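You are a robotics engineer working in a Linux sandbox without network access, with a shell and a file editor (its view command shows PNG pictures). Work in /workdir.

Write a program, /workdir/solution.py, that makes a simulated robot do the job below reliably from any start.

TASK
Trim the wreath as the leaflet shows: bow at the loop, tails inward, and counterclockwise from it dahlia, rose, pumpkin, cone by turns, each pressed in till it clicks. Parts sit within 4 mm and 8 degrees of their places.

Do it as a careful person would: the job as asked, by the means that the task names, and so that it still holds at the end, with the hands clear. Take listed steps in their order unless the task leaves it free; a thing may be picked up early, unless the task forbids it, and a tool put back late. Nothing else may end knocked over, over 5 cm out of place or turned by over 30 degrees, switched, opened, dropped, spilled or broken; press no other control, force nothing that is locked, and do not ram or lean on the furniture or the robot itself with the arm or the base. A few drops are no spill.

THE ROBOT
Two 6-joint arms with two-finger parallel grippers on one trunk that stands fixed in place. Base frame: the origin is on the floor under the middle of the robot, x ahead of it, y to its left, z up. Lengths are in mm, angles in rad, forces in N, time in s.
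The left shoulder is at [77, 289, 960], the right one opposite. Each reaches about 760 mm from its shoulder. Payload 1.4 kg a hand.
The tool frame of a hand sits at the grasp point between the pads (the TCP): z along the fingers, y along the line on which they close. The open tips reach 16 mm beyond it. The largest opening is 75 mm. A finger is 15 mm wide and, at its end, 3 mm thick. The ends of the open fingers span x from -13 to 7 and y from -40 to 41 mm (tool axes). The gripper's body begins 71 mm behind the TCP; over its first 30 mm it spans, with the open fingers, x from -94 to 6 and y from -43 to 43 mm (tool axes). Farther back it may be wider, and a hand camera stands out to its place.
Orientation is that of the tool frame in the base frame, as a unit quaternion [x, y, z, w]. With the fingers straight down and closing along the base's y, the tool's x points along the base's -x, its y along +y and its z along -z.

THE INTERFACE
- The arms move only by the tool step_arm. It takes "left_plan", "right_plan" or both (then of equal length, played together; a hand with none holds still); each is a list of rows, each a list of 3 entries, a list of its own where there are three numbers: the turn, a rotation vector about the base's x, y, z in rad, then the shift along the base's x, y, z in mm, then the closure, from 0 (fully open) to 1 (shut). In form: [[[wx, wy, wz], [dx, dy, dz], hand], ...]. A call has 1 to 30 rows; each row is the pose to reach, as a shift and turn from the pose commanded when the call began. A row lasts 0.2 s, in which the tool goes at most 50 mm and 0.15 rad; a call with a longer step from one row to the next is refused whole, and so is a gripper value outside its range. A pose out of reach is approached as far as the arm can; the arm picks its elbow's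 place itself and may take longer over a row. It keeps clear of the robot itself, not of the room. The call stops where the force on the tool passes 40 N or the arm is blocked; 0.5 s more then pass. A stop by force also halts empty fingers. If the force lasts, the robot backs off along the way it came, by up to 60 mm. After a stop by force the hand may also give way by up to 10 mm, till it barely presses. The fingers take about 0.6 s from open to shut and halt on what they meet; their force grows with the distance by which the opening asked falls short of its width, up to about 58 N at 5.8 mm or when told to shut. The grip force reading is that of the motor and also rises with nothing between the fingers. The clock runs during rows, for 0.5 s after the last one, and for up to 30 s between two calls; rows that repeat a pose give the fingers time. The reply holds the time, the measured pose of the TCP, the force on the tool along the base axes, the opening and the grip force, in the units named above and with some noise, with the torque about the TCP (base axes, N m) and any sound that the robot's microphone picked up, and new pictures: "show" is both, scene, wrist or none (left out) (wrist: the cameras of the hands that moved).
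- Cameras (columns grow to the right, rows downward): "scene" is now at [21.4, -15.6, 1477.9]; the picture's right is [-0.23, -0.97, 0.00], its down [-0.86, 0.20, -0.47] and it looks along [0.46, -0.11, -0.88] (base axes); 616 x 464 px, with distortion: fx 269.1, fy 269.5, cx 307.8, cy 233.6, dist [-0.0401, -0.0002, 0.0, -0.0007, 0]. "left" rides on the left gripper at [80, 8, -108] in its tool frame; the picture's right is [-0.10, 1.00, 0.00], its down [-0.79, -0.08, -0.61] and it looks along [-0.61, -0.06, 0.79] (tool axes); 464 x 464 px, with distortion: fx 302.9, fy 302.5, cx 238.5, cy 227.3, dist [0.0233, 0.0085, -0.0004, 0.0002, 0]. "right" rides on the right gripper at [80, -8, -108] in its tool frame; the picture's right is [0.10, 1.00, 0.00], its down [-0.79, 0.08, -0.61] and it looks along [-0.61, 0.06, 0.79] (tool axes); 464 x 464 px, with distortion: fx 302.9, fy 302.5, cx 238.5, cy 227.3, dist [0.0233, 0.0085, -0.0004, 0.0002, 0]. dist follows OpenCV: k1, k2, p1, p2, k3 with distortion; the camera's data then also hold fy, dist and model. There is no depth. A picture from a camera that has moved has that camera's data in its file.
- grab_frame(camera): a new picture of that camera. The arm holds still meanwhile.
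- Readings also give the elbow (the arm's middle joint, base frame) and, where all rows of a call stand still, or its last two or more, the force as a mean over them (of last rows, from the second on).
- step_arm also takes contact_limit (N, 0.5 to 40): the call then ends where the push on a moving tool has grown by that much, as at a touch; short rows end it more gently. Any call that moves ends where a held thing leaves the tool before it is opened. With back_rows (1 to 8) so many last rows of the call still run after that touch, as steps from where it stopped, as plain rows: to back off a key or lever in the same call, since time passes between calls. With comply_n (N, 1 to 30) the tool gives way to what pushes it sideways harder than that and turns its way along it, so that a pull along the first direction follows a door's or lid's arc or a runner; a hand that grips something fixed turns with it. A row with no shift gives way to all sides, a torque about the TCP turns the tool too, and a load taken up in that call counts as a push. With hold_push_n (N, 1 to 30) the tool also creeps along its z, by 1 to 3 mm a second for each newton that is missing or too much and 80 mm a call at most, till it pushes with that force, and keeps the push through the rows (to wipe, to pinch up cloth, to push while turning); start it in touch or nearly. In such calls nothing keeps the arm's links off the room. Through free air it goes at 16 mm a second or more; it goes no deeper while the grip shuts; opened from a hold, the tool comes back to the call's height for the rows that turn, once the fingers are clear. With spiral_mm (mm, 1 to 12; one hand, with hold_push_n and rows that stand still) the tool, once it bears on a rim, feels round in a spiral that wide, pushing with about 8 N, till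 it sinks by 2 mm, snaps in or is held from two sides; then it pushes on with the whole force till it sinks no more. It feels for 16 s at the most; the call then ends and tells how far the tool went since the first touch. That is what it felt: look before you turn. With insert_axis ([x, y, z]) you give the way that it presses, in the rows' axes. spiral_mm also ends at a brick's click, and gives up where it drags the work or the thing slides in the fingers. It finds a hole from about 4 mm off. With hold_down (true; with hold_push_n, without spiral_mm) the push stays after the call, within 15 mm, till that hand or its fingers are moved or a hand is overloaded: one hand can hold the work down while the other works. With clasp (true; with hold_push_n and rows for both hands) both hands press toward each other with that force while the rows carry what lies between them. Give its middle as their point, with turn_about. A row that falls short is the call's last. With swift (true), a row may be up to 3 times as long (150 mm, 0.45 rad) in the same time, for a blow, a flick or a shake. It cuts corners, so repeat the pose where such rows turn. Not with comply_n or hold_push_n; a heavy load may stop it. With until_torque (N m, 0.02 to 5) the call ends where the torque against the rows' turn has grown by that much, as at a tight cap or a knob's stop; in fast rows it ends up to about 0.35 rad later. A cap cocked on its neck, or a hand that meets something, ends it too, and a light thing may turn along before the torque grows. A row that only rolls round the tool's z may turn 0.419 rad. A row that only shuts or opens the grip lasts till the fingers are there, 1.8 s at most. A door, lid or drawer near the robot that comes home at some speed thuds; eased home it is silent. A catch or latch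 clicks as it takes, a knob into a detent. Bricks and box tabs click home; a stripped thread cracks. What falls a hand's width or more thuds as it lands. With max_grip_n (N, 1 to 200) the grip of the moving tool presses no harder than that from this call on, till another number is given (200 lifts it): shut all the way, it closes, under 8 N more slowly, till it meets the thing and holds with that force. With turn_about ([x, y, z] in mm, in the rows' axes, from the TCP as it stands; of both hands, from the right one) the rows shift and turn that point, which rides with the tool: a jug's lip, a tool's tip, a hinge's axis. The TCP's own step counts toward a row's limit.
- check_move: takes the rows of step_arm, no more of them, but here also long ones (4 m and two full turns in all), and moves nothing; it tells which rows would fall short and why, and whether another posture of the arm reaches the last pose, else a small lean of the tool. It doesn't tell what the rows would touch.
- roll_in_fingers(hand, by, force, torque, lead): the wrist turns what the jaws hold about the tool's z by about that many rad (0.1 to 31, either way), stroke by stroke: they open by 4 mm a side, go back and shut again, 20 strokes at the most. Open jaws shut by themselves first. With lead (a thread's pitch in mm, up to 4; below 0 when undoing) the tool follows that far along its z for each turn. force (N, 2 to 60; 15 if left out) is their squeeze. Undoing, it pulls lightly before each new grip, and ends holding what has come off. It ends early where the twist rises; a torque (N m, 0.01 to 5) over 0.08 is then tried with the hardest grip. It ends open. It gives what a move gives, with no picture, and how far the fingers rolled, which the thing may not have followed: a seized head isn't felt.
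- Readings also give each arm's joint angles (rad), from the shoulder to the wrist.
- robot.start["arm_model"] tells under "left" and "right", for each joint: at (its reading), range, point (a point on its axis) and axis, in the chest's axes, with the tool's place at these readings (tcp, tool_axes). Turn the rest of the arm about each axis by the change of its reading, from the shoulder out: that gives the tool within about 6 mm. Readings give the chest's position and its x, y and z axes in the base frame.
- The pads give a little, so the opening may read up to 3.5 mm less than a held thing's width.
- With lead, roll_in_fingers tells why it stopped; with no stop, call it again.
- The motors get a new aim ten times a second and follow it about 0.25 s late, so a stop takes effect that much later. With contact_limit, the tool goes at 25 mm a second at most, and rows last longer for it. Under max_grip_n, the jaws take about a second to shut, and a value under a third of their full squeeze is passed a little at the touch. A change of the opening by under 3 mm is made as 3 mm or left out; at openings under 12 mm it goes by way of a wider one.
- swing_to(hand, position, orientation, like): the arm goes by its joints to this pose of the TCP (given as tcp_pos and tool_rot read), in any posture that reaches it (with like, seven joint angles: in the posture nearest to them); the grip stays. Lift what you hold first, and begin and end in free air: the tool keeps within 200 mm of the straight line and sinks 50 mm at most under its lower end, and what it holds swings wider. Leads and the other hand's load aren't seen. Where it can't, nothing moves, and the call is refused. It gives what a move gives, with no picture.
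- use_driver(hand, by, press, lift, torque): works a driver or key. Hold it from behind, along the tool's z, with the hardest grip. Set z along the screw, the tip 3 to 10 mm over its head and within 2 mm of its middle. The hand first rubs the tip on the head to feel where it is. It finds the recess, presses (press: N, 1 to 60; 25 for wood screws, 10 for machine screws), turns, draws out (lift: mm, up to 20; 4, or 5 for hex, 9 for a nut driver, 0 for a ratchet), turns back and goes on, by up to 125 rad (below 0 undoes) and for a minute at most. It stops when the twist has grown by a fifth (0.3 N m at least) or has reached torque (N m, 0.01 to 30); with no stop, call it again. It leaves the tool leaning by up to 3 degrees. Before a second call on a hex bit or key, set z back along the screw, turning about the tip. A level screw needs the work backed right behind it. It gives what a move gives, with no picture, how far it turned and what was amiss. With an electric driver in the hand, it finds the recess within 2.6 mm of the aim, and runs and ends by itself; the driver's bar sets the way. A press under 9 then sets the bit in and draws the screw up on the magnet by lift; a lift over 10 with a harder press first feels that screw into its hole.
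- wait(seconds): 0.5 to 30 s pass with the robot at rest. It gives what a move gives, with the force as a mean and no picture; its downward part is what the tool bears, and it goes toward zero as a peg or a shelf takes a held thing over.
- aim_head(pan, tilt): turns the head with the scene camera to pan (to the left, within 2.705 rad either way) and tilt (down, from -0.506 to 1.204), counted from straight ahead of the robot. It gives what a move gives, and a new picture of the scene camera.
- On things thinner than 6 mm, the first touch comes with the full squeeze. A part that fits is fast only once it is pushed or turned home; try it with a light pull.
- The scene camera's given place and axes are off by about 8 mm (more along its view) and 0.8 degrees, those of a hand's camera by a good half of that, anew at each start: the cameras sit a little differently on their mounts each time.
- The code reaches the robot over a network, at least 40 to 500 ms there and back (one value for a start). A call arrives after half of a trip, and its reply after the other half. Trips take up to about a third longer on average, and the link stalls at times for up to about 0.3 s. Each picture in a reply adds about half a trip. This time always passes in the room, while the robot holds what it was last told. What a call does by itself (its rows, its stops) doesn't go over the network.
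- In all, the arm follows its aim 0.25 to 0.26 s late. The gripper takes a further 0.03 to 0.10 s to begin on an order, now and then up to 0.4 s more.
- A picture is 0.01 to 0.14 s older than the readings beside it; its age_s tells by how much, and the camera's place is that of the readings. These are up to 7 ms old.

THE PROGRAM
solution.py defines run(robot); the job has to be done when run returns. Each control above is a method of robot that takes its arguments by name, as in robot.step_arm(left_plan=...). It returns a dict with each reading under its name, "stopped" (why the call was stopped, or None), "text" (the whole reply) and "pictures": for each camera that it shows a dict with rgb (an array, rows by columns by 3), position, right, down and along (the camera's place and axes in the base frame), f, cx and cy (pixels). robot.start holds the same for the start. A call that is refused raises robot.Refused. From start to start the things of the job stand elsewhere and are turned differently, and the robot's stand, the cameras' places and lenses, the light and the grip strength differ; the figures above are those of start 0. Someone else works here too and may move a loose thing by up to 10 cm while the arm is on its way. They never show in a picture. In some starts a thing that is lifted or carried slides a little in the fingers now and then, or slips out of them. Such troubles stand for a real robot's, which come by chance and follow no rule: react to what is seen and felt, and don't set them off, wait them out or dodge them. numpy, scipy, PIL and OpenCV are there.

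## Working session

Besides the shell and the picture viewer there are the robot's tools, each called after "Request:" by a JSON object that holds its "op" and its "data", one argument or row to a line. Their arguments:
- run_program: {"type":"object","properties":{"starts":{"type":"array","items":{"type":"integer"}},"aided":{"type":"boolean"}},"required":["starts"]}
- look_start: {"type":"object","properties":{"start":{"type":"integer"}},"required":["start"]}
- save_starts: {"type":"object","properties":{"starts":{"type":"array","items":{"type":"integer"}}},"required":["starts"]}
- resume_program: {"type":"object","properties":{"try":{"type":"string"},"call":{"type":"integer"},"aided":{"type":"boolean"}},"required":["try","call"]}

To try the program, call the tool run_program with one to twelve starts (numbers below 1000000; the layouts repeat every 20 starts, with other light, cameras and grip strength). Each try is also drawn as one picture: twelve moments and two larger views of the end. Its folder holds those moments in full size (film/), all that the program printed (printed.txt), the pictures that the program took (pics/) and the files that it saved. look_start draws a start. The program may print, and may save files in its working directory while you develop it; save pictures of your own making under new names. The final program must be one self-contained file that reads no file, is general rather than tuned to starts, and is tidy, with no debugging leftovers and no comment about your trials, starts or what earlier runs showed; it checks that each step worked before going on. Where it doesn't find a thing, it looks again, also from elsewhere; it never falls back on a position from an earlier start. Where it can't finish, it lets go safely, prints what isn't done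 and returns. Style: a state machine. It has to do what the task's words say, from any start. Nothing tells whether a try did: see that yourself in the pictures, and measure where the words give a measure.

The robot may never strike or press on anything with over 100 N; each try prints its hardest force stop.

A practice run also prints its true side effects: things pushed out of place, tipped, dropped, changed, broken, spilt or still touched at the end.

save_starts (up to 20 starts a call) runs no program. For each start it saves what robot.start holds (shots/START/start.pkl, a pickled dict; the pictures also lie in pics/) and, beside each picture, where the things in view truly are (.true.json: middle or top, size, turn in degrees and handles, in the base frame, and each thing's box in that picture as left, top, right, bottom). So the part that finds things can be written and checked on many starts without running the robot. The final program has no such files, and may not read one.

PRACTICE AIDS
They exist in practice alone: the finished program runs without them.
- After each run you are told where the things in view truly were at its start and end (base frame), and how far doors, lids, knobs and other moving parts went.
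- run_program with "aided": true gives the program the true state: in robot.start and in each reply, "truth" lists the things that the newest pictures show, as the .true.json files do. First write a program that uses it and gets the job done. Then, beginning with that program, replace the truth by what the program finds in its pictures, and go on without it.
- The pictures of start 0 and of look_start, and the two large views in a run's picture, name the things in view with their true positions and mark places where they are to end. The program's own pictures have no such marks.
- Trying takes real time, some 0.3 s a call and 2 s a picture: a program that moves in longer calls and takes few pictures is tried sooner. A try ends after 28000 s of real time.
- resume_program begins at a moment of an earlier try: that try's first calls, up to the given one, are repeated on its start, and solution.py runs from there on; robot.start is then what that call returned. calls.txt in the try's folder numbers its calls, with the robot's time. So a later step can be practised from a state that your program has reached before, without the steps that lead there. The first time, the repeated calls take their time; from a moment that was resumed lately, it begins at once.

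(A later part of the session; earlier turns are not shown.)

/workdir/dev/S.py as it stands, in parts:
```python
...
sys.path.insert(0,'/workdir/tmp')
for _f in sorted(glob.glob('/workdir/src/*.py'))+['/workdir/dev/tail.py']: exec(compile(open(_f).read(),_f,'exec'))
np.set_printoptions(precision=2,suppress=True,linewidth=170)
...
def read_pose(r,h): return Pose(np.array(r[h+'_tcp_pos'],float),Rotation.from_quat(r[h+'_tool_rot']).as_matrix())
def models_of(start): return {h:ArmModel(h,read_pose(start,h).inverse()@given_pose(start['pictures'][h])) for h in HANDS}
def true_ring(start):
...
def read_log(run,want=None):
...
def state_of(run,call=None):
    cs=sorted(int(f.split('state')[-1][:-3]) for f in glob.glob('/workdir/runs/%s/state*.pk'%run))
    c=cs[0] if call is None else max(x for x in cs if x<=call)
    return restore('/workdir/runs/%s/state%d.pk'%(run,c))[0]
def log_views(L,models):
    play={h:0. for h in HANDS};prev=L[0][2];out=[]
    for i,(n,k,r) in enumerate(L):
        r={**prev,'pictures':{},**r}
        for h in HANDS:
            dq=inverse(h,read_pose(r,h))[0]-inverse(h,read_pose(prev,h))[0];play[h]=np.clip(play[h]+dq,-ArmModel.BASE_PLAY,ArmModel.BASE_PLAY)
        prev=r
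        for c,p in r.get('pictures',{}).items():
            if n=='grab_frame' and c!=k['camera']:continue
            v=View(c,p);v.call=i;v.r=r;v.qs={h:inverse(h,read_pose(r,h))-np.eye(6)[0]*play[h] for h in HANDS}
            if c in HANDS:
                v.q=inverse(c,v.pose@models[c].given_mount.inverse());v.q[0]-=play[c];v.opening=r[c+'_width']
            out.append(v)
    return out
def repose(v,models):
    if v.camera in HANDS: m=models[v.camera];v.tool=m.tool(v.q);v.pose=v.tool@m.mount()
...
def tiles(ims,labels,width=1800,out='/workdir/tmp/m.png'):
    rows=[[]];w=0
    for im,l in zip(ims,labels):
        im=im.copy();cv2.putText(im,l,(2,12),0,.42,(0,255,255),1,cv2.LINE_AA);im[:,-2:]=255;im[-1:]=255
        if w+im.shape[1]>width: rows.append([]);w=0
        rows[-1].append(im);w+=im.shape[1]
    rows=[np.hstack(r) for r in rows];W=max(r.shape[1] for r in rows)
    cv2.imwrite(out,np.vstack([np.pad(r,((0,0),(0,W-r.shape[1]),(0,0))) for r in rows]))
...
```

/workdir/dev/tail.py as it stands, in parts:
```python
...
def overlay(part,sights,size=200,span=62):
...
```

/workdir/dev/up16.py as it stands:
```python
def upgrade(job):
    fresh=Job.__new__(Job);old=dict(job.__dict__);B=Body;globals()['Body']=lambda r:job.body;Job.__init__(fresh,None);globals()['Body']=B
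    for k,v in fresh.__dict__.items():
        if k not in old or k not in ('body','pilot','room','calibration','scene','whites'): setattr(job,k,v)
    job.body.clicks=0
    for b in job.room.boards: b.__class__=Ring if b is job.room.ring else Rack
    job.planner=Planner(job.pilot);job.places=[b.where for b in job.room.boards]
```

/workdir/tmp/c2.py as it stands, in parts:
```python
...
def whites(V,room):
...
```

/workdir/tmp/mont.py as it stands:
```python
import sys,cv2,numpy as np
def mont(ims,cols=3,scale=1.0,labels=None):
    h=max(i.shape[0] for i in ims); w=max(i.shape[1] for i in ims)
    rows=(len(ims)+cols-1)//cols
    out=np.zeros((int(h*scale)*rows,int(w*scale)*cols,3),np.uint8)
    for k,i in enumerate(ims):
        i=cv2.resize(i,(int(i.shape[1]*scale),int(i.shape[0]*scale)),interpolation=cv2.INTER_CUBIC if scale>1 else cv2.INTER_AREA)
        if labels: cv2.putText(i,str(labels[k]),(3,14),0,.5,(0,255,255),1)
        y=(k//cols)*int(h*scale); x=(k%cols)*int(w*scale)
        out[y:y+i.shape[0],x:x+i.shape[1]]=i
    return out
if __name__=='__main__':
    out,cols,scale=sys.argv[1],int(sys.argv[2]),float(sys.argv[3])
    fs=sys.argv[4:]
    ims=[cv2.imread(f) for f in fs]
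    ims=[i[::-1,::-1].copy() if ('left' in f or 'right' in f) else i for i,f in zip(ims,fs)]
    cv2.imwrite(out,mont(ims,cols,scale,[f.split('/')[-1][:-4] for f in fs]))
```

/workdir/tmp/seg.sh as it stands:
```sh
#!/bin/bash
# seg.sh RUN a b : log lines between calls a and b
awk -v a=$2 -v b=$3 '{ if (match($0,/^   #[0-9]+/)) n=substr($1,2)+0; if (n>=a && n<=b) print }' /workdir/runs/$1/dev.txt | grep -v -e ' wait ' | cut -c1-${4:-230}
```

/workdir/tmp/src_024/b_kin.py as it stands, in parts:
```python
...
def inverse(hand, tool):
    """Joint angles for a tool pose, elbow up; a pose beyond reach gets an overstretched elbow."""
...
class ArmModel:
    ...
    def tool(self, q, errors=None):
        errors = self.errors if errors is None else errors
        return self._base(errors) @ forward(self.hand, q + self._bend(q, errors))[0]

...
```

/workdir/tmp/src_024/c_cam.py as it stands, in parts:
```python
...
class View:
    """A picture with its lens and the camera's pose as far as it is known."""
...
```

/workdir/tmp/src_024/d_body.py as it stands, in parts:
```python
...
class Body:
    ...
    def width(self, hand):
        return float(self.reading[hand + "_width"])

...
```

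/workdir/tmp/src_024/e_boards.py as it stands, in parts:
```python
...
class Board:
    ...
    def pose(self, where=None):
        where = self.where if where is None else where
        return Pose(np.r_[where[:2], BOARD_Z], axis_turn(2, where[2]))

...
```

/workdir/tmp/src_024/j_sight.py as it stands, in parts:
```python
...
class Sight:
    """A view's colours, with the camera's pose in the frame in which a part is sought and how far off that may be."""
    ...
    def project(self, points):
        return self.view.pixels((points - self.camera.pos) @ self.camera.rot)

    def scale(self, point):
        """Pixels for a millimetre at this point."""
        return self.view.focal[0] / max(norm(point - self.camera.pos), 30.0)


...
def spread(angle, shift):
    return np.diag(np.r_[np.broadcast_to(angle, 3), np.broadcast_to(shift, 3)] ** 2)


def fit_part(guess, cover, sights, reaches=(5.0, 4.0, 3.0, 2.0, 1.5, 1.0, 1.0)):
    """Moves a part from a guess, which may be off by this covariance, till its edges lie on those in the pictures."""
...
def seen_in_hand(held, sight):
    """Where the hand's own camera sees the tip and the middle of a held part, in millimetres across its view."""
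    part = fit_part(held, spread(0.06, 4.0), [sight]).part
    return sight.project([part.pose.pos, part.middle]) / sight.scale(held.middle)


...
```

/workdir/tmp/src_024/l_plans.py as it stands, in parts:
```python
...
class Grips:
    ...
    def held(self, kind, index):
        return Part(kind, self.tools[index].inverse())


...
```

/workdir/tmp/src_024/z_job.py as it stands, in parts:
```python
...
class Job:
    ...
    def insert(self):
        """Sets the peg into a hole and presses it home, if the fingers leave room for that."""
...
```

```bash
cd /workdir && tmp/seg.sh 024_start5 760 790 | grep -v -E '^   #[0-9]+ [lr] '; cat > tmp/r8.py <<'E'
import sys,glob,re;sys.path.insert(0,'/workdir/dev')
from S import *
# slid check: overlays of own-camera fits at inspect and at insert
ims=[];lab=[]
for a in sys.argv[1:]:
    run,c=a.split(':');c=int(c)
    job=state_of(run,c);hand=job.hand;held=job.pilot.loads[hand];L=read_log(run,None if 0 else range(c-25,c+1))
    cs=[i for i in range(c-25,c+1) if L[i][0]=='grab_frame' and L[i][1]['camera']==hand][-2:]
    for i in cs:
        v=View(hand,L[i][2]['pictures'][hand]);v.q=inverse(hand,read_pose(L[i-1][2],hand));job.body.repose(v);tool=job.body.models[hand].tool(v.q)
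        s=Sight(v,job.whites[hand],[(tool,job.body.width(hand))],tool,.3)
        f=fit_part(held,spread(.06,4.),[s]);print(run,i,seen_in_hand(held,s).ravel(),'head %.2f stem %.1f'%(f.head,f.stem),'held',(s.project([held.pose.pos,held.middle])/s.scale(held.middle)).ravel())
        ims.append(overlay(f.part,[s],400));lab.append('%s %d'%(run,i))
tiles(ims,lab,1600)
E
python3 tmp/r8.py 024_start5:774 024_start5:787 024_start11:314
```

```text
== inspect #763 t 1389.80 cpu 114 mb 213 10:20:59
   #766 grab_frame {'camera': 'right'}
   #769 grab_frame {'camera': 'left'}
INSPECT right w 42.10 middle [-1.4 -0.1  5.8] axis [-5.  -0.1 -8.6] tip moved [-1.2  0.5  0.8] score 1225.05 head 0.36 stem 78.60 doubt 1.12 1.22
  seat cost 0.01
== insert #769 t 1398.60 cpu 115 mb 213 10:21:15
SEAT 12 cost 0.01 z [ 4.7 -1.9 -8.6]
   #774 grab_frame {'camera': 'right'}
  holes [12 28 30 29  0 31] True moved [-0.5 -1.   0. ] slid 3.42
SETBACK the cone has slid in the fingers 
== recover #774 t 1407.60 cpu 115 mb 213 10:21:27
   #777 grab_frame {'camera': 'scene'}
== inspect #777 t 1412.20 cpu 116 mb 213 10:21:35
   #780 grab_frame {'camera': 'right'}
   #783 grab_frame {'camera': 'left'}
INSPECT right w 42.10 middle [-1.2 -0.4  5.2] axis [-5.  -0.2 -8.6] tip moved [ 0.2  0.1 -0.6] score 1221.02 head 0.37 stem 79.75 doubt 1.01 1.17
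  seat cost 0.02
== insert #783 t 1423.30 cpu 117 mb 213 10:21:49
SEAT 12 cost 0.02 z [ 4.6 -2.  -8.6]
   #787 grab_frame {'camera': 'right'}
  holes [12 28 30 29 16  0 31] True moved [ 0.1 -0.1  0. ] slid 4.89
SETBACK the cone has slid in the fingers 
== recover #787 t 1431.80 cpu 117 mb 213 10:22:01
   #790 grab_frame {'camera': 'scene'}
== inspect #790 t 1436.40 cpu 118 mb 213 10:22:08
024_start5 766 [108.87  55.63 107.43  90.23] head 0.59 stem 23.3 held [109.01  55.69 107.12  89.78]
024_start5 774 [111.02  52.97 108.19  88.76] head 0.54 stem 4.8 held [109.01  55.69 107.12  89.78]
024_start5 780 [108.43  55.54 106.87  89.67] head 0.61 stem 22.9 held [108.61  55.47 106.39  89.53]
024_start5 787 [109.3   50.73 107.45  87.93] head 0.50 stem 10.1 held [108.61  55.47 106.39  89.53]
024_start11 296 [99.36 74.95 99.36 95.34] head 0.02 stem 4.0 held [105.28  76.97 105.53  97.36]
024_start11 304 [105.65  76.81 106.75  97.98] head 0.31 stem 6.3 held [105.28  76.97 105.53  97.36]
```

View /workdir/tmp/m.png

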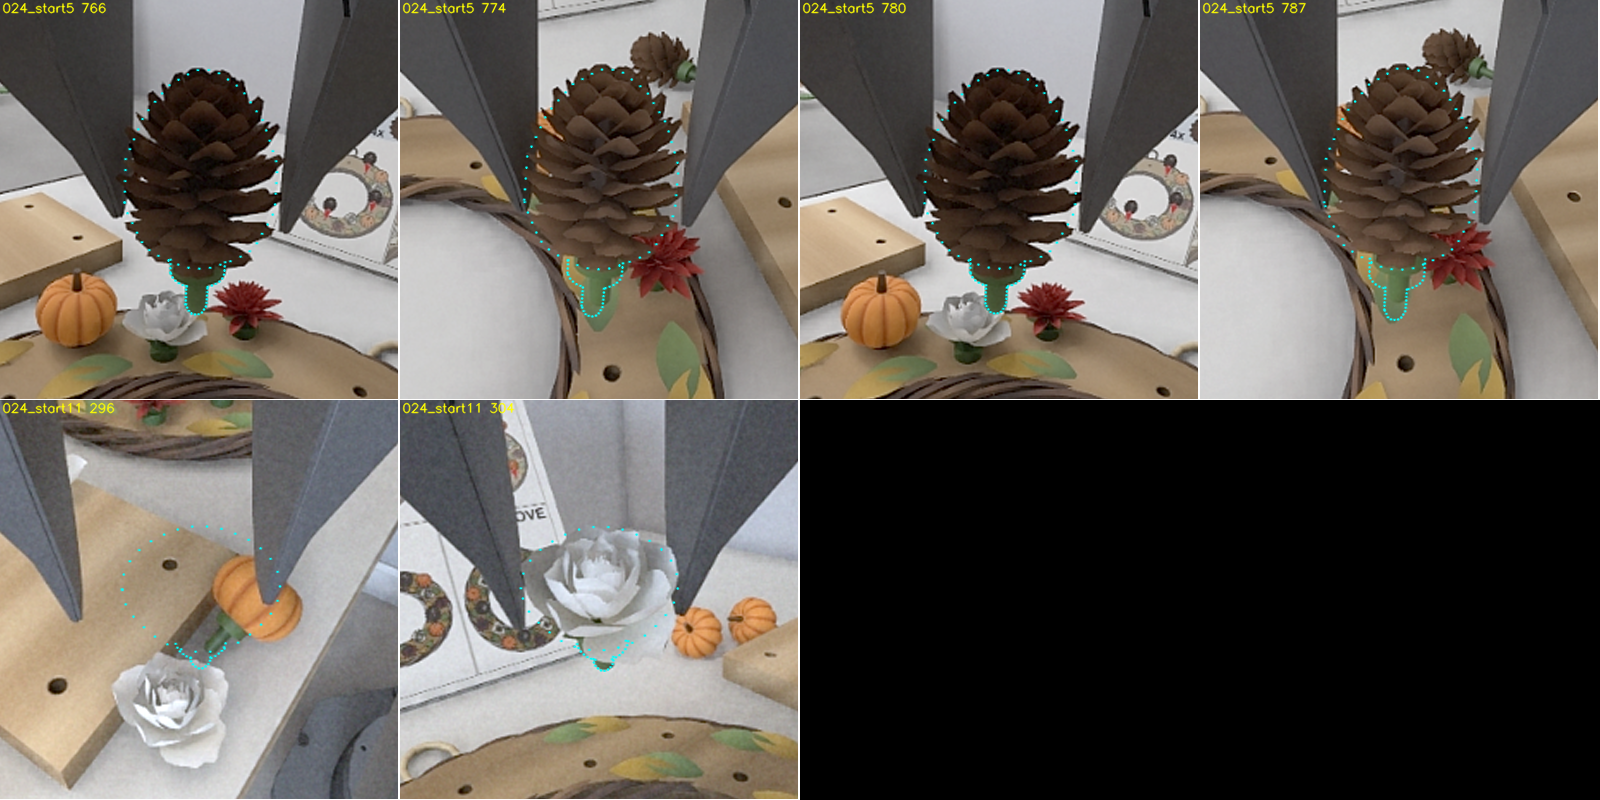

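```bash
cd /workdir; ls; wc -l src/*
```

```text
__pycache__
dev
pics
runs
shots
solution.py
src
start0
tmp
   111 src/a_head.py
   136 src/b_kin.py
    63 src/c_cam.py
   117 src/d_body.py
   221 src/e_boards.py
   149 src/f_room.py
   117 src/g_parts.py
    98 src/h_space.py
   107 src/i_pilot.py
   261 src/j_sight.py
   120 src/k_eyes.py
    71 src/k_spot.py
   265 src/l_plans.py
   119 src/m_insert.py
   399 src/z_job.py
  2354 total
```

```bash
cd /workdir; cat src/a_head* src/b_kin* src/c_cam* src/d_body*
```

```text
"""Trims the fall wreath: dahlias, roses, pumpkins, cones and last the bow.

Lengths are in mm and angles in rad unless a name or a call of rad() says otherwise.
"""
import functools
import itertools
import re
from dataclasses import dataclass

import cv2
import numpy as np
from scipy import ndimage
from scipy.spatial import ConvexHull
from scipy.spatial.transform import Rotation

rad = np.radians
UP = np.array([0.0, 0.0, 1.0])
TABLE_Z = 740.0
BOARD_Z = 758.0
HANDS = {"left": 1, "right": -1}
OTHER = {"left": "right", "right": "left"}


# ---------------------------------------------------------------- geometry

def norm(v):
    return np.linalg.norm(v, axis=-1)


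def unit(v):
    v = np.asarray(v, float)
    return v / np.maximum(norm(v), 1e-9)[..., None]


def angle_between(a, b):
    return np.arccos(np.clip((unit(a) * unit(b)).sum(-1), -1, 1))


def turn(vector):
    return Rotation.from_rotvec(vector).as_matrix()


def turn_vector(matrix):
    return Rotation.from_matrix(matrix).as_rotvec()


def axis_turn(axis, angle):
    """Rotation matrices about the x (0), y (1) or z (2) axis, one for each angle."""
    angle = np.asarray(angle, float)
    i, j = (axis + 1) % 3, (axis + 2) % 3
    out = np.zeros(angle.shape + (3, 3))
    out[..., axis, axis] = 1
    out[..., i, i] = out[..., j, j] = np.cos(angle)
    out[..., j, i] = np.sin(angle)
    out[..., i, j] = -out[..., j, i]
    return out


def apply(rot, v):
    return (rot @ np.asarray(v, float)[..., None])[..., 0]


def frame(z, y):
    """The axes with this z and a y as near to the given one as can be."""
    z = unit(z)
    x = unit(np.cross(y, z))
    return np.stack([x, np.cross(z, x), np.broadcast_to(z, x.shape)], -1)


@dataclass
class Pose:
    """A place and its axes; both may carry leading dimensions for many poses at once."""
    pos: np.ndarray
    rot: np.ndarray

    def __matmul__(self, other):
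        return Pose(self.pos + apply(self.rot, other.pos), self.rot @ other.rot)

    def __getitem__(self, index):
        return Pose(self.pos[index], self.rot[index])

    def inverse(self):
        back = np.swapaxes(self.rot, -1, -2)
        return Pose(-apply(back, self.pos), back)

    def place(self, points):
        """Points of this frame, in the frame around it."""
        points = np.asarray(points, float)
        if points.ndim == 1:
            return self.pos + self.rot @ points
        return points @ np.swapaxes(self.rot, -1, -2) + self.pos[..., None, :]

    def local(self, points):
        return self.inverse().place(points)

    def shifted(self, shift):
        pos = self.pos + shift
        return Pose(pos, np.broadcast_to(self.rot, pos.shape[:-1] + (3, 3)))

    def nudged(self, step):
        """Turned about its own origin by step[:3] and shifted by step[3:]."""
        return Pose(self.pos + step[3:], turn(step[:3]) @ self.rot)

    def towards(self, other, shares):
        shares = np.asarray(shares, float)[:, None]
        swing = turn_vector(other.rot @ self.rot.T)
        return Pose(self.pos + shares * (other.pos - self.pos), turn(shares * swing) @ self.rot)

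    def gap(self, other):
        """Distance and angle to another pose."""
        return norm(other.pos - self.pos), norm(turn_vector(other.rot @ np.swapaxes(self.rot, -1, -2)))
# ---------------------------------------------------------------- arm kinematics

UPPER_ARM = 264.0
FOREARM = np.array([245.0, 0.0, 60.0])
WRIST_LINK = 74.0
FLANGE_TO_TOOL = Pose(np.array([166.3, 0.0, -44.0]), np.array([[0.0, 0, 1], [0, 1, 0], [-1, 0, 0]]))
ELBOW_STRAIGHT = np.arctan2(FOREARM[2], FOREARM[0])
JOINT_LOW = np.array([-1.9, -1.45, ELBOW_STRAIGHT + 0.22, -1.5, 0.1, -2.02])
JOINT_HIGH = np.array([1.9, 2.0, 2.95, 1.5, 3.04, 2.02])
JOINT_STIFFNESS = 1000 * np.array([80.0, 80.0, 80.0, 10.0, 10.0, 10.0])
FINGERS_DOWN = np.diag([-1.0, 1.0, -1.0])
FULL_OPENING = 75.0


def arm_base(hand):
    return np.array([60.0, 300.0 * HANDS[hand], 960.0])


def forward(hand, q):
    """The tool's pose and the places of shoulder, elbow, wrist and flange for joint angles q."""
    side = HANDS[hand]
    rot = axis_turn(2, -side * q[..., 0])
    shoulder = arm_base(hand) + 20.0 * rot[..., 0]
    rot = rot @ axis_turn(1, q[..., 1])
    elbow = shoulder + UPPER_ARM * rot[..., 2]
    rot = rot @ axis_turn(1, q[..., 2] - np.pi / 2)
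    wrist = elbow + rot @ FOREARM
    rot = rot @ axis_turn(1, q[..., 3])
    flange = wrist + WRIST_LINK * rot[..., 0]
    rot = rot @ axis_turn(2, side * (q[..., 4] - np.pi / 2)) @ axis_turn(0, -side * q[..., 5])
    return Pose(flange, rot) @ FLANGE_TO_TOOL, np.stack([shoulder, elbow, wrist, flange], -2)


def inverse(hand, tool):
    """Joint angles for a tool pose, elbow up; a pose beyond reach gets an overstretched elbow."""
    side = HANDS[hand]
    flange = tool @ FLANGE_TO_TOOL.inverse()
    offset = flange.pos - arm_base(hand)
    yaw = np.arctan2(offset[..., 1], offset[..., 0])
    m = axis_turn(2, -yaw) @ flange.rot
    pitch = (np.arctan2(-m[..., 2, 0], m[..., 0, 0]) + np.pi / 2) % (2 * np.pi) - np.pi / 2
    sway = np.arcsin(np.clip(m[..., 1, 0], -1, 1))
    roll = np.arctan2(-m[..., 1, 2], m[..., 1, 1])
    out = norm(offset[..., :2]) - 20.0 - WRIST_LINK * np.cos(pitch)
    high = offset[..., 2] + WRIST_LINK * np.sin(pitch)
    length = norm(FOREARM)
    cosine = (out ** 2 + high ** 2 - UPPER_ARM ** 2 - length ** 2) / (2 * UPPER_ARM * length)
    bend = np.arccos(np.clip(cosine, -1, 1)) - np.maximum(cosine - 1, 0)
    shoulder = np.arctan2(out, high) - np.arctan2(length * np.sin(bend), UPPER_ARM + length * np.cos(bend))
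    elbow = bend + ELBOW_STRAIGHT
    return np.stack([-side * yaw, shoulder, elbow, pitch - shoulder - elbow + np.pi / 2,
                     side * sway + np.pi / 2, -side * roll], -1)


def joint_strain(hand, q, point, slant):
    """How far beyond q the soft joints have to be aimed for a point of the tool to push down with one newton.

    The push may lean, by up to a slope, towards the line in which the arm is stiffest.
    """
    places = forward(hand, q + np.vstack([np.zeros(6), 1e-4 * np.eye(6)]))[0].place(point)
    levers = (places[1:] - places[0]) / 1e-4
    bends = levers / JOINT_STIFFNESS[:, None]
    give = levers.T @ bends
    sideways = np.linalg.solve(give[:2, :2], give[:2, 2])
    return bends @ np.r_[unit(sideways) * min(norm(sideways), slant), -1.0]


def joint_room(q):
    """How far the tightest joint is from its limit."""
    return np.minimum(q - JOINT_LOW, JOINT_HIGH - q).min(-1)


def stretch(q):
    """A cost that rises to one as a joint nears its limit or the arm its full length."""
    room = np.minimum(joint_room(q), (q[..., 2] - ELBOW_STRAIGHT) ** 2 / 2)
    return np.exp(-np.maximum(room, -1) / 0.1)


def leaning(azimuth, lean, roll=0.0):
    """Tool axes with the fingers leaning from straight down towards an azimuth, the camera under them."""
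    return axis_turn(2, azimuth) @ axis_turn(1, -np.asarray(lean)) @ FINGERS_DOWN @ axis_turn(2, roll)


def outward(hand, point):
    offset = np.asarray(point)[..., :2] - arm_base(hand)[:2]
    return np.arctan2(offset[..., 1], offset[..., 0])


class ArmModel:
    """How an arm and its camera truly stand for the joint angles that the motors read.

    The errors are: six joint offsets, the base's shift and tilt, the sag of four joints,
    the play of two wrist joints, and the turn and shift of the camera on its mount.
    """
    PRIOR = np.r_[0.0, rad(0.55), np.zeros(7), rad([0.0, -1.05, 0.03, 0.0, 0.3, 0.48, 0.13, 0.14]), np.zeros(6)]
    SPREAD = np.r_[rad([0.5, 0.5, 0.5, 2.7, 2.7, 2.7]), 12.0, 12.0, 5.0,
                   rad([0.4, 0.4, 0.02, 0.03, 0.1, 0.2, 0.04, 0.05]), rad([0.35] * 3), [5.0] * 3]
    BASE_PLAY = rad(0.1)

    def __init__(self, hand, mount):
        self.hand = hand
        self.given_mount = mount
        self.errors = self.PRIOR.copy()

    def _bend(self, q, errors):
        tool, joints = forward(self.hand, q)
        weight = tool.place([-36.0, 0.0, -96.0])
        radial = unit(joints[..., 0, :] - arm_base(self.hand))
        shoulder, elbow, wrist, flange = np.moveaxis((joints * radial[..., None, :]).sum(-1), -1, 0)
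        at_wrist = (weight * radial).sum(-1) - wrist + 0.25 * (flange - wrist)
        at_elbow = at_wrist + 2.0 * (wrist - elbow)
        at_shoulder = at_elbow + 3.25 * (elbow - shoulder)
        sway_axis = HANDS[self.hand] * np.cross(unit(joints[..., 3, :] - joints[..., 2, :]), np.cross(UP, radial))
        at_flange = (np.cross(UP, weight - joints[..., 3, :]) * sway_axis).sum(-1)
        torques = np.stack([at_shoulder, at_elbow, at_wrist, at_flange], -1) * 0.00981
        bend = np.zeros(np.broadcast_shapes(q.shape, errors[..., :6].shape)) + errors[..., :6]
        bend[..., 1:5] += errors[..., 11:15] * torques
        bend[..., 3:5] += errors[..., 15:17] * np.tanh(torques[..., 2:] / 0.1)
        return bend

    def _base(self, errors):
        tilt = axis_turn(0, errors[..., 9]) @ axis_turn(1, errors[..., 10])
        return Pose(arm_base(self.hand) + errors[..., 6:9] - tilt @ arm_base(self.hand), tilt)

    def tool(self, q, errors=None):
        errors = self.errors if errors is None else errors
        return self._base(errors) @ forward(self.hand, q + self._bend(q, errors))[0]

    def mount(self, errors=None):
        errors = self.errors if errors is None else errors
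        return Pose(self.given_mount.pos + errors[..., 20:], turn(errors[..., 17:20]) @ self.given_mount.rot)

    def joints(self, tool):
        """The motor angles that bring the tool truly to this pose."""
        q = inverse(self.hand, self._base(self.errors).inverse() @ tool)
        return q - self._bend(q - self._bend(q, self.errors), self.errors)
# ---------------------------------------------------------------- cameras

def given_pose(picture):
    u, _, v = np.linalg.svd(np.array([picture["right"], picture["down"], picture["along"]], float).T)
    return Pose(np.array(picture["position"], float), u @ v)


class View:
    """A picture with its lens and the camera's pose as far as it is known."""

    def __init__(self, camera, picture):
        self.camera = camera
        self.rgb = np.ascontiguousarray(picture["rgb"])
        self.focal = np.array([picture["f"], picture.get("fy", picture["f"])], float)
        self.centre = np.array([picture["cx"], picture["cy"]], float)
        self.dist = np.array(picture.get("dist", np.zeros(5)), float)
        self.pose = given_pose(picture)
        self.q = None

    def pixels(self, local):
        """Pixels of points given in the camera's axes; points behind it fall far outside."""
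        xy = local[..., :2] / np.maximum(local[..., 2:], 1e-3)
        xy = xy / np.maximum(norm(xy) / 2.0, 1.0)[..., None]
        x, y = xy[..., 0], xy[..., 1]
        k1, k2, p1, p2, k3 = self.dist
        r = x * x + y * y
        gain = 1 + r * (k1 + r * (k2 + r * k3))
        bent = np.stack([x * gain + 2 * p1 * x * y + p2 * (r + 2 * x * x),
                         y * gain + p1 * (r + 2 * y * y) + 2 * p2 * x * y], -1)
        return bent * self.focal + self.centre

    def project(self, points):
        return self.pixels((np.asarray(points, float) - self.pose.pos) @ self.pose.rot)

    def rays(self, pixels):
        matrix = np.array([[self.focal[0], 0, self.centre[0]], [0, self.focal[1], self.centre[1]], [0, 0, 1]])
        flat = cv2.undistortPoints(np.asarray(pixels, float).reshape(-1, 1, 2), matrix, self.dist)[:, 0]
        return unit(np.c_[flat, np.ones(len(flat))] @ self.pose.rot.T)

    def at_height(self, pixels, z):
        rays = self.rays(pixels)
        return self.pose.pos + rays * ((z - self.pose.pos[2]) / np.minimum(rays[:, 2], -1e-3))[:, None]

    def inside(self, pixels, border=0):
        return ((pixels >= border) & (pixels <= np.array(self.rgb.shape[1::-1]) - 1 - border)).all(-1)


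def sample(image, pixels, outside=0.0):
    """An image's values at pixels of any shape, interpolated."""
    flat = np.asarray(pixels, np.float32).reshape(-1, 2)
    padded = np.zeros((-(-len(flat) // 512) * 512, 2), np.float32)
    padded[:len(flat)] = flat
    values = cv2.remap(image, padded.reshape(-1, 512, 2), None, cv2.INTER_LINEAR,
                       borderMode=cv2.BORDER_CONSTANT, borderValue=(outside,) * 4)
    return values.reshape((-1,) + image.shape[2:])[:len(flat)].reshape(np.shape(pixels)[:-1] + image.shape[2:])


def blur(image, sigma):
    return cv2.GaussianBlur(image, (0, 0), sigma)


def disc(radius):
    return cv2.getStructuringElement(cv2.MORPH_ELLIPSE, (2 * radius + 1, 2 * radius + 1))
# ---------------------------------------------------------------- moving the arms

MOST_ROWS = 30


class Setback(Exception):
    """A step hasn't worked."""


class Body:
    """Both arms, moved by their true poses as far as the calibration knows them."""

    def __init__(self, robot):
        self.robot = robot
        self.reading = dict(robot.start)
        self.clicks = 0
        self.play = dict.fromkeys(HANDS, 0.0)
        self.closure = {hand: float(np.clip(1 - self.width(hand) / FULL_OPENING, 0, 1)) for hand in HANDS}
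        self.models = {hand: ArmModel(hand, self.read(hand).inverse() @ given_pose(robot.start["pictures"][hand]))
                       for hand in HANDS}

    def read(self, hand):
        return Pose(np.array(self.reading[hand + "_tcp_pos"], float),
                    Rotation.from_quat(self.reading[hand + "_tool_rot"]).as_matrix())

    def width(self, hand):
        return float(self.reading[hand + "_width"])

    def force(self, hand):
        return np.array(self.reading[hand + "_wrist_force"], float)

    def q(self, hand):
        """The joint angles, with the play of the first joint taken out."""
        return inverse(hand, self.read(hand)) - np.eye(6)[0] * self.play[hand]

    def tool(self, hand):
        return self.models[hand].tool(self.q(hand))

    def call(self, control, **arguments):
        before = {hand: self.q(hand)[0] for hand in HANDS}
        try:
            reply = getattr(self.robot, control)(**arguments)
        except self.robot.Refused as refusal:
            raise Setback(f"the robot refused {control} ({refusal})") from refusal
        self.reading.update(reply)
        self.clicks += bool(re.search(r"heard:.*(snap|click)", reply["text"]))
        for hand in HANDS:
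            slack = self.play[hand] + self.q(hand)[0] - before[hand]
            self.play[hand] = np.clip(slack, -ArmModel.BASE_PLAY, ArmModel.BASE_PLAY)
        return reply

    def look(self, hand):
        """A picture of a hand's camera, taken once the arm has stopped creeping."""
        for attempt in range(5):
            before = self.read(hand)
            self.call("wait", seconds=0.5)
            if before.gap(self.read(hand))[0] < 0.6:
                break
        view = View(hand, self.call("grab_frame", camera=hand)["pictures"][hand])
        view.q = self.q(hand)
        return self.repose(view)

    def repose(self, view):
        """Gives a hand's picture the camera pose of the present calibration."""
        model = self.models[view.camera]
        view.pose = model.tool(view.q) @ model.mount()
        return view

    def follow(self, hand, path, pace=1.0, rest=0, start=None):
        """Moves through a list of joint angles; tells why it was stopped, or None.

        The path counts from where the arm is, or, while it pushes, from the start it was aimed at.
        """
        path = np.vstack([self.q(hand) if start is None else start, path])
        fine = np.concatenate([np.linspace(a, b, 40, endpoint=False) for a, b in zip(path, path[1:])] + [path[-1:]])
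        poses = forward(hand, fine)[0]
        shift = norm(np.diff(poses.pos, axis=0)) / 44.0
        swing = norm(turn_vector(poses.rot[1:] @ np.swapaxes(poses.rot[:-1], 1, 2))) / 0.135
        rows = np.r_[0, np.cumsum(np.maximum(shift, swing) / pace + 1e-9)]
        marks = np.linspace(0, rows[-1], int(np.ceil(rows[-1])) + 1)[1:]
        stations = np.stack([np.interp(marks, rows, joint) for joint in fine.T], 1)
        stations = np.vstack([stations] + [stations[-1]] * rest)
        origin = path[0]
        for chunk in np.array_split(stations, -(-len(stations) // MOST_ROWS)):
            stopped = self.step(hand, origin, chunk)
            if stopped:
                return stopped
            origin = chunk[-1]
        return None

    def step(self, hand, origin, stations):
        """One call with these joint angles as its rows, counted from an origin; tells why it was stopped, or None."""
        aims, origin = forward(hand, stations)[0], forward(hand, origin)[0]
        turns, shifts = turn_vector(aims.rot @ origin.rot.T), aims.pos - origin.pos
        plan = [[a, b, self.closure[hand]] for a, b in zip(turns.tolist(), shifts.tolist())]
        return self.call("step_arm", **{hand + "_plan": plan})["stopped"]

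    def straight(self, hand, goal, pace):
        """Moves the tool along a line, as far as the arm reaches; tells why it was stopped, or None."""
        here = self.tool(hand)
        count = 1 + int(here.gap(goal)[0] / 25 + here.gap(goal)[1] / 0.15)
        path = self.models[hand].joints(here.towards(goal, np.arange(1, count + 1) / count))
        return self.follow(hand, np.clip(path, JOINT_LOW - 0.03, JOINT_HIGH + 0.03), pace)

    def settle(self, hand, goal, within=1.0, tries=4):
        """Corrects what the soft joints leave of a move; tells how far off the tool still is."""
        for attempt in range(tries):
            if self.tool(hand).gap(goal)[0] < within or self.straight(hand, goal, pace=0.3):
                break
        return self.tool(hand).gap(goal)[0]

    def grip(self, hand, opening):
        closure = float(np.clip(1 - opening / FULL_OPENING, 0, 1))
        if closure != self.closure[hand]:
            self.closure[hand] = closure
            self.step(hand, self.q(hand), np.array([self.q(hand)] * 2))
        return self.width(hand)
```

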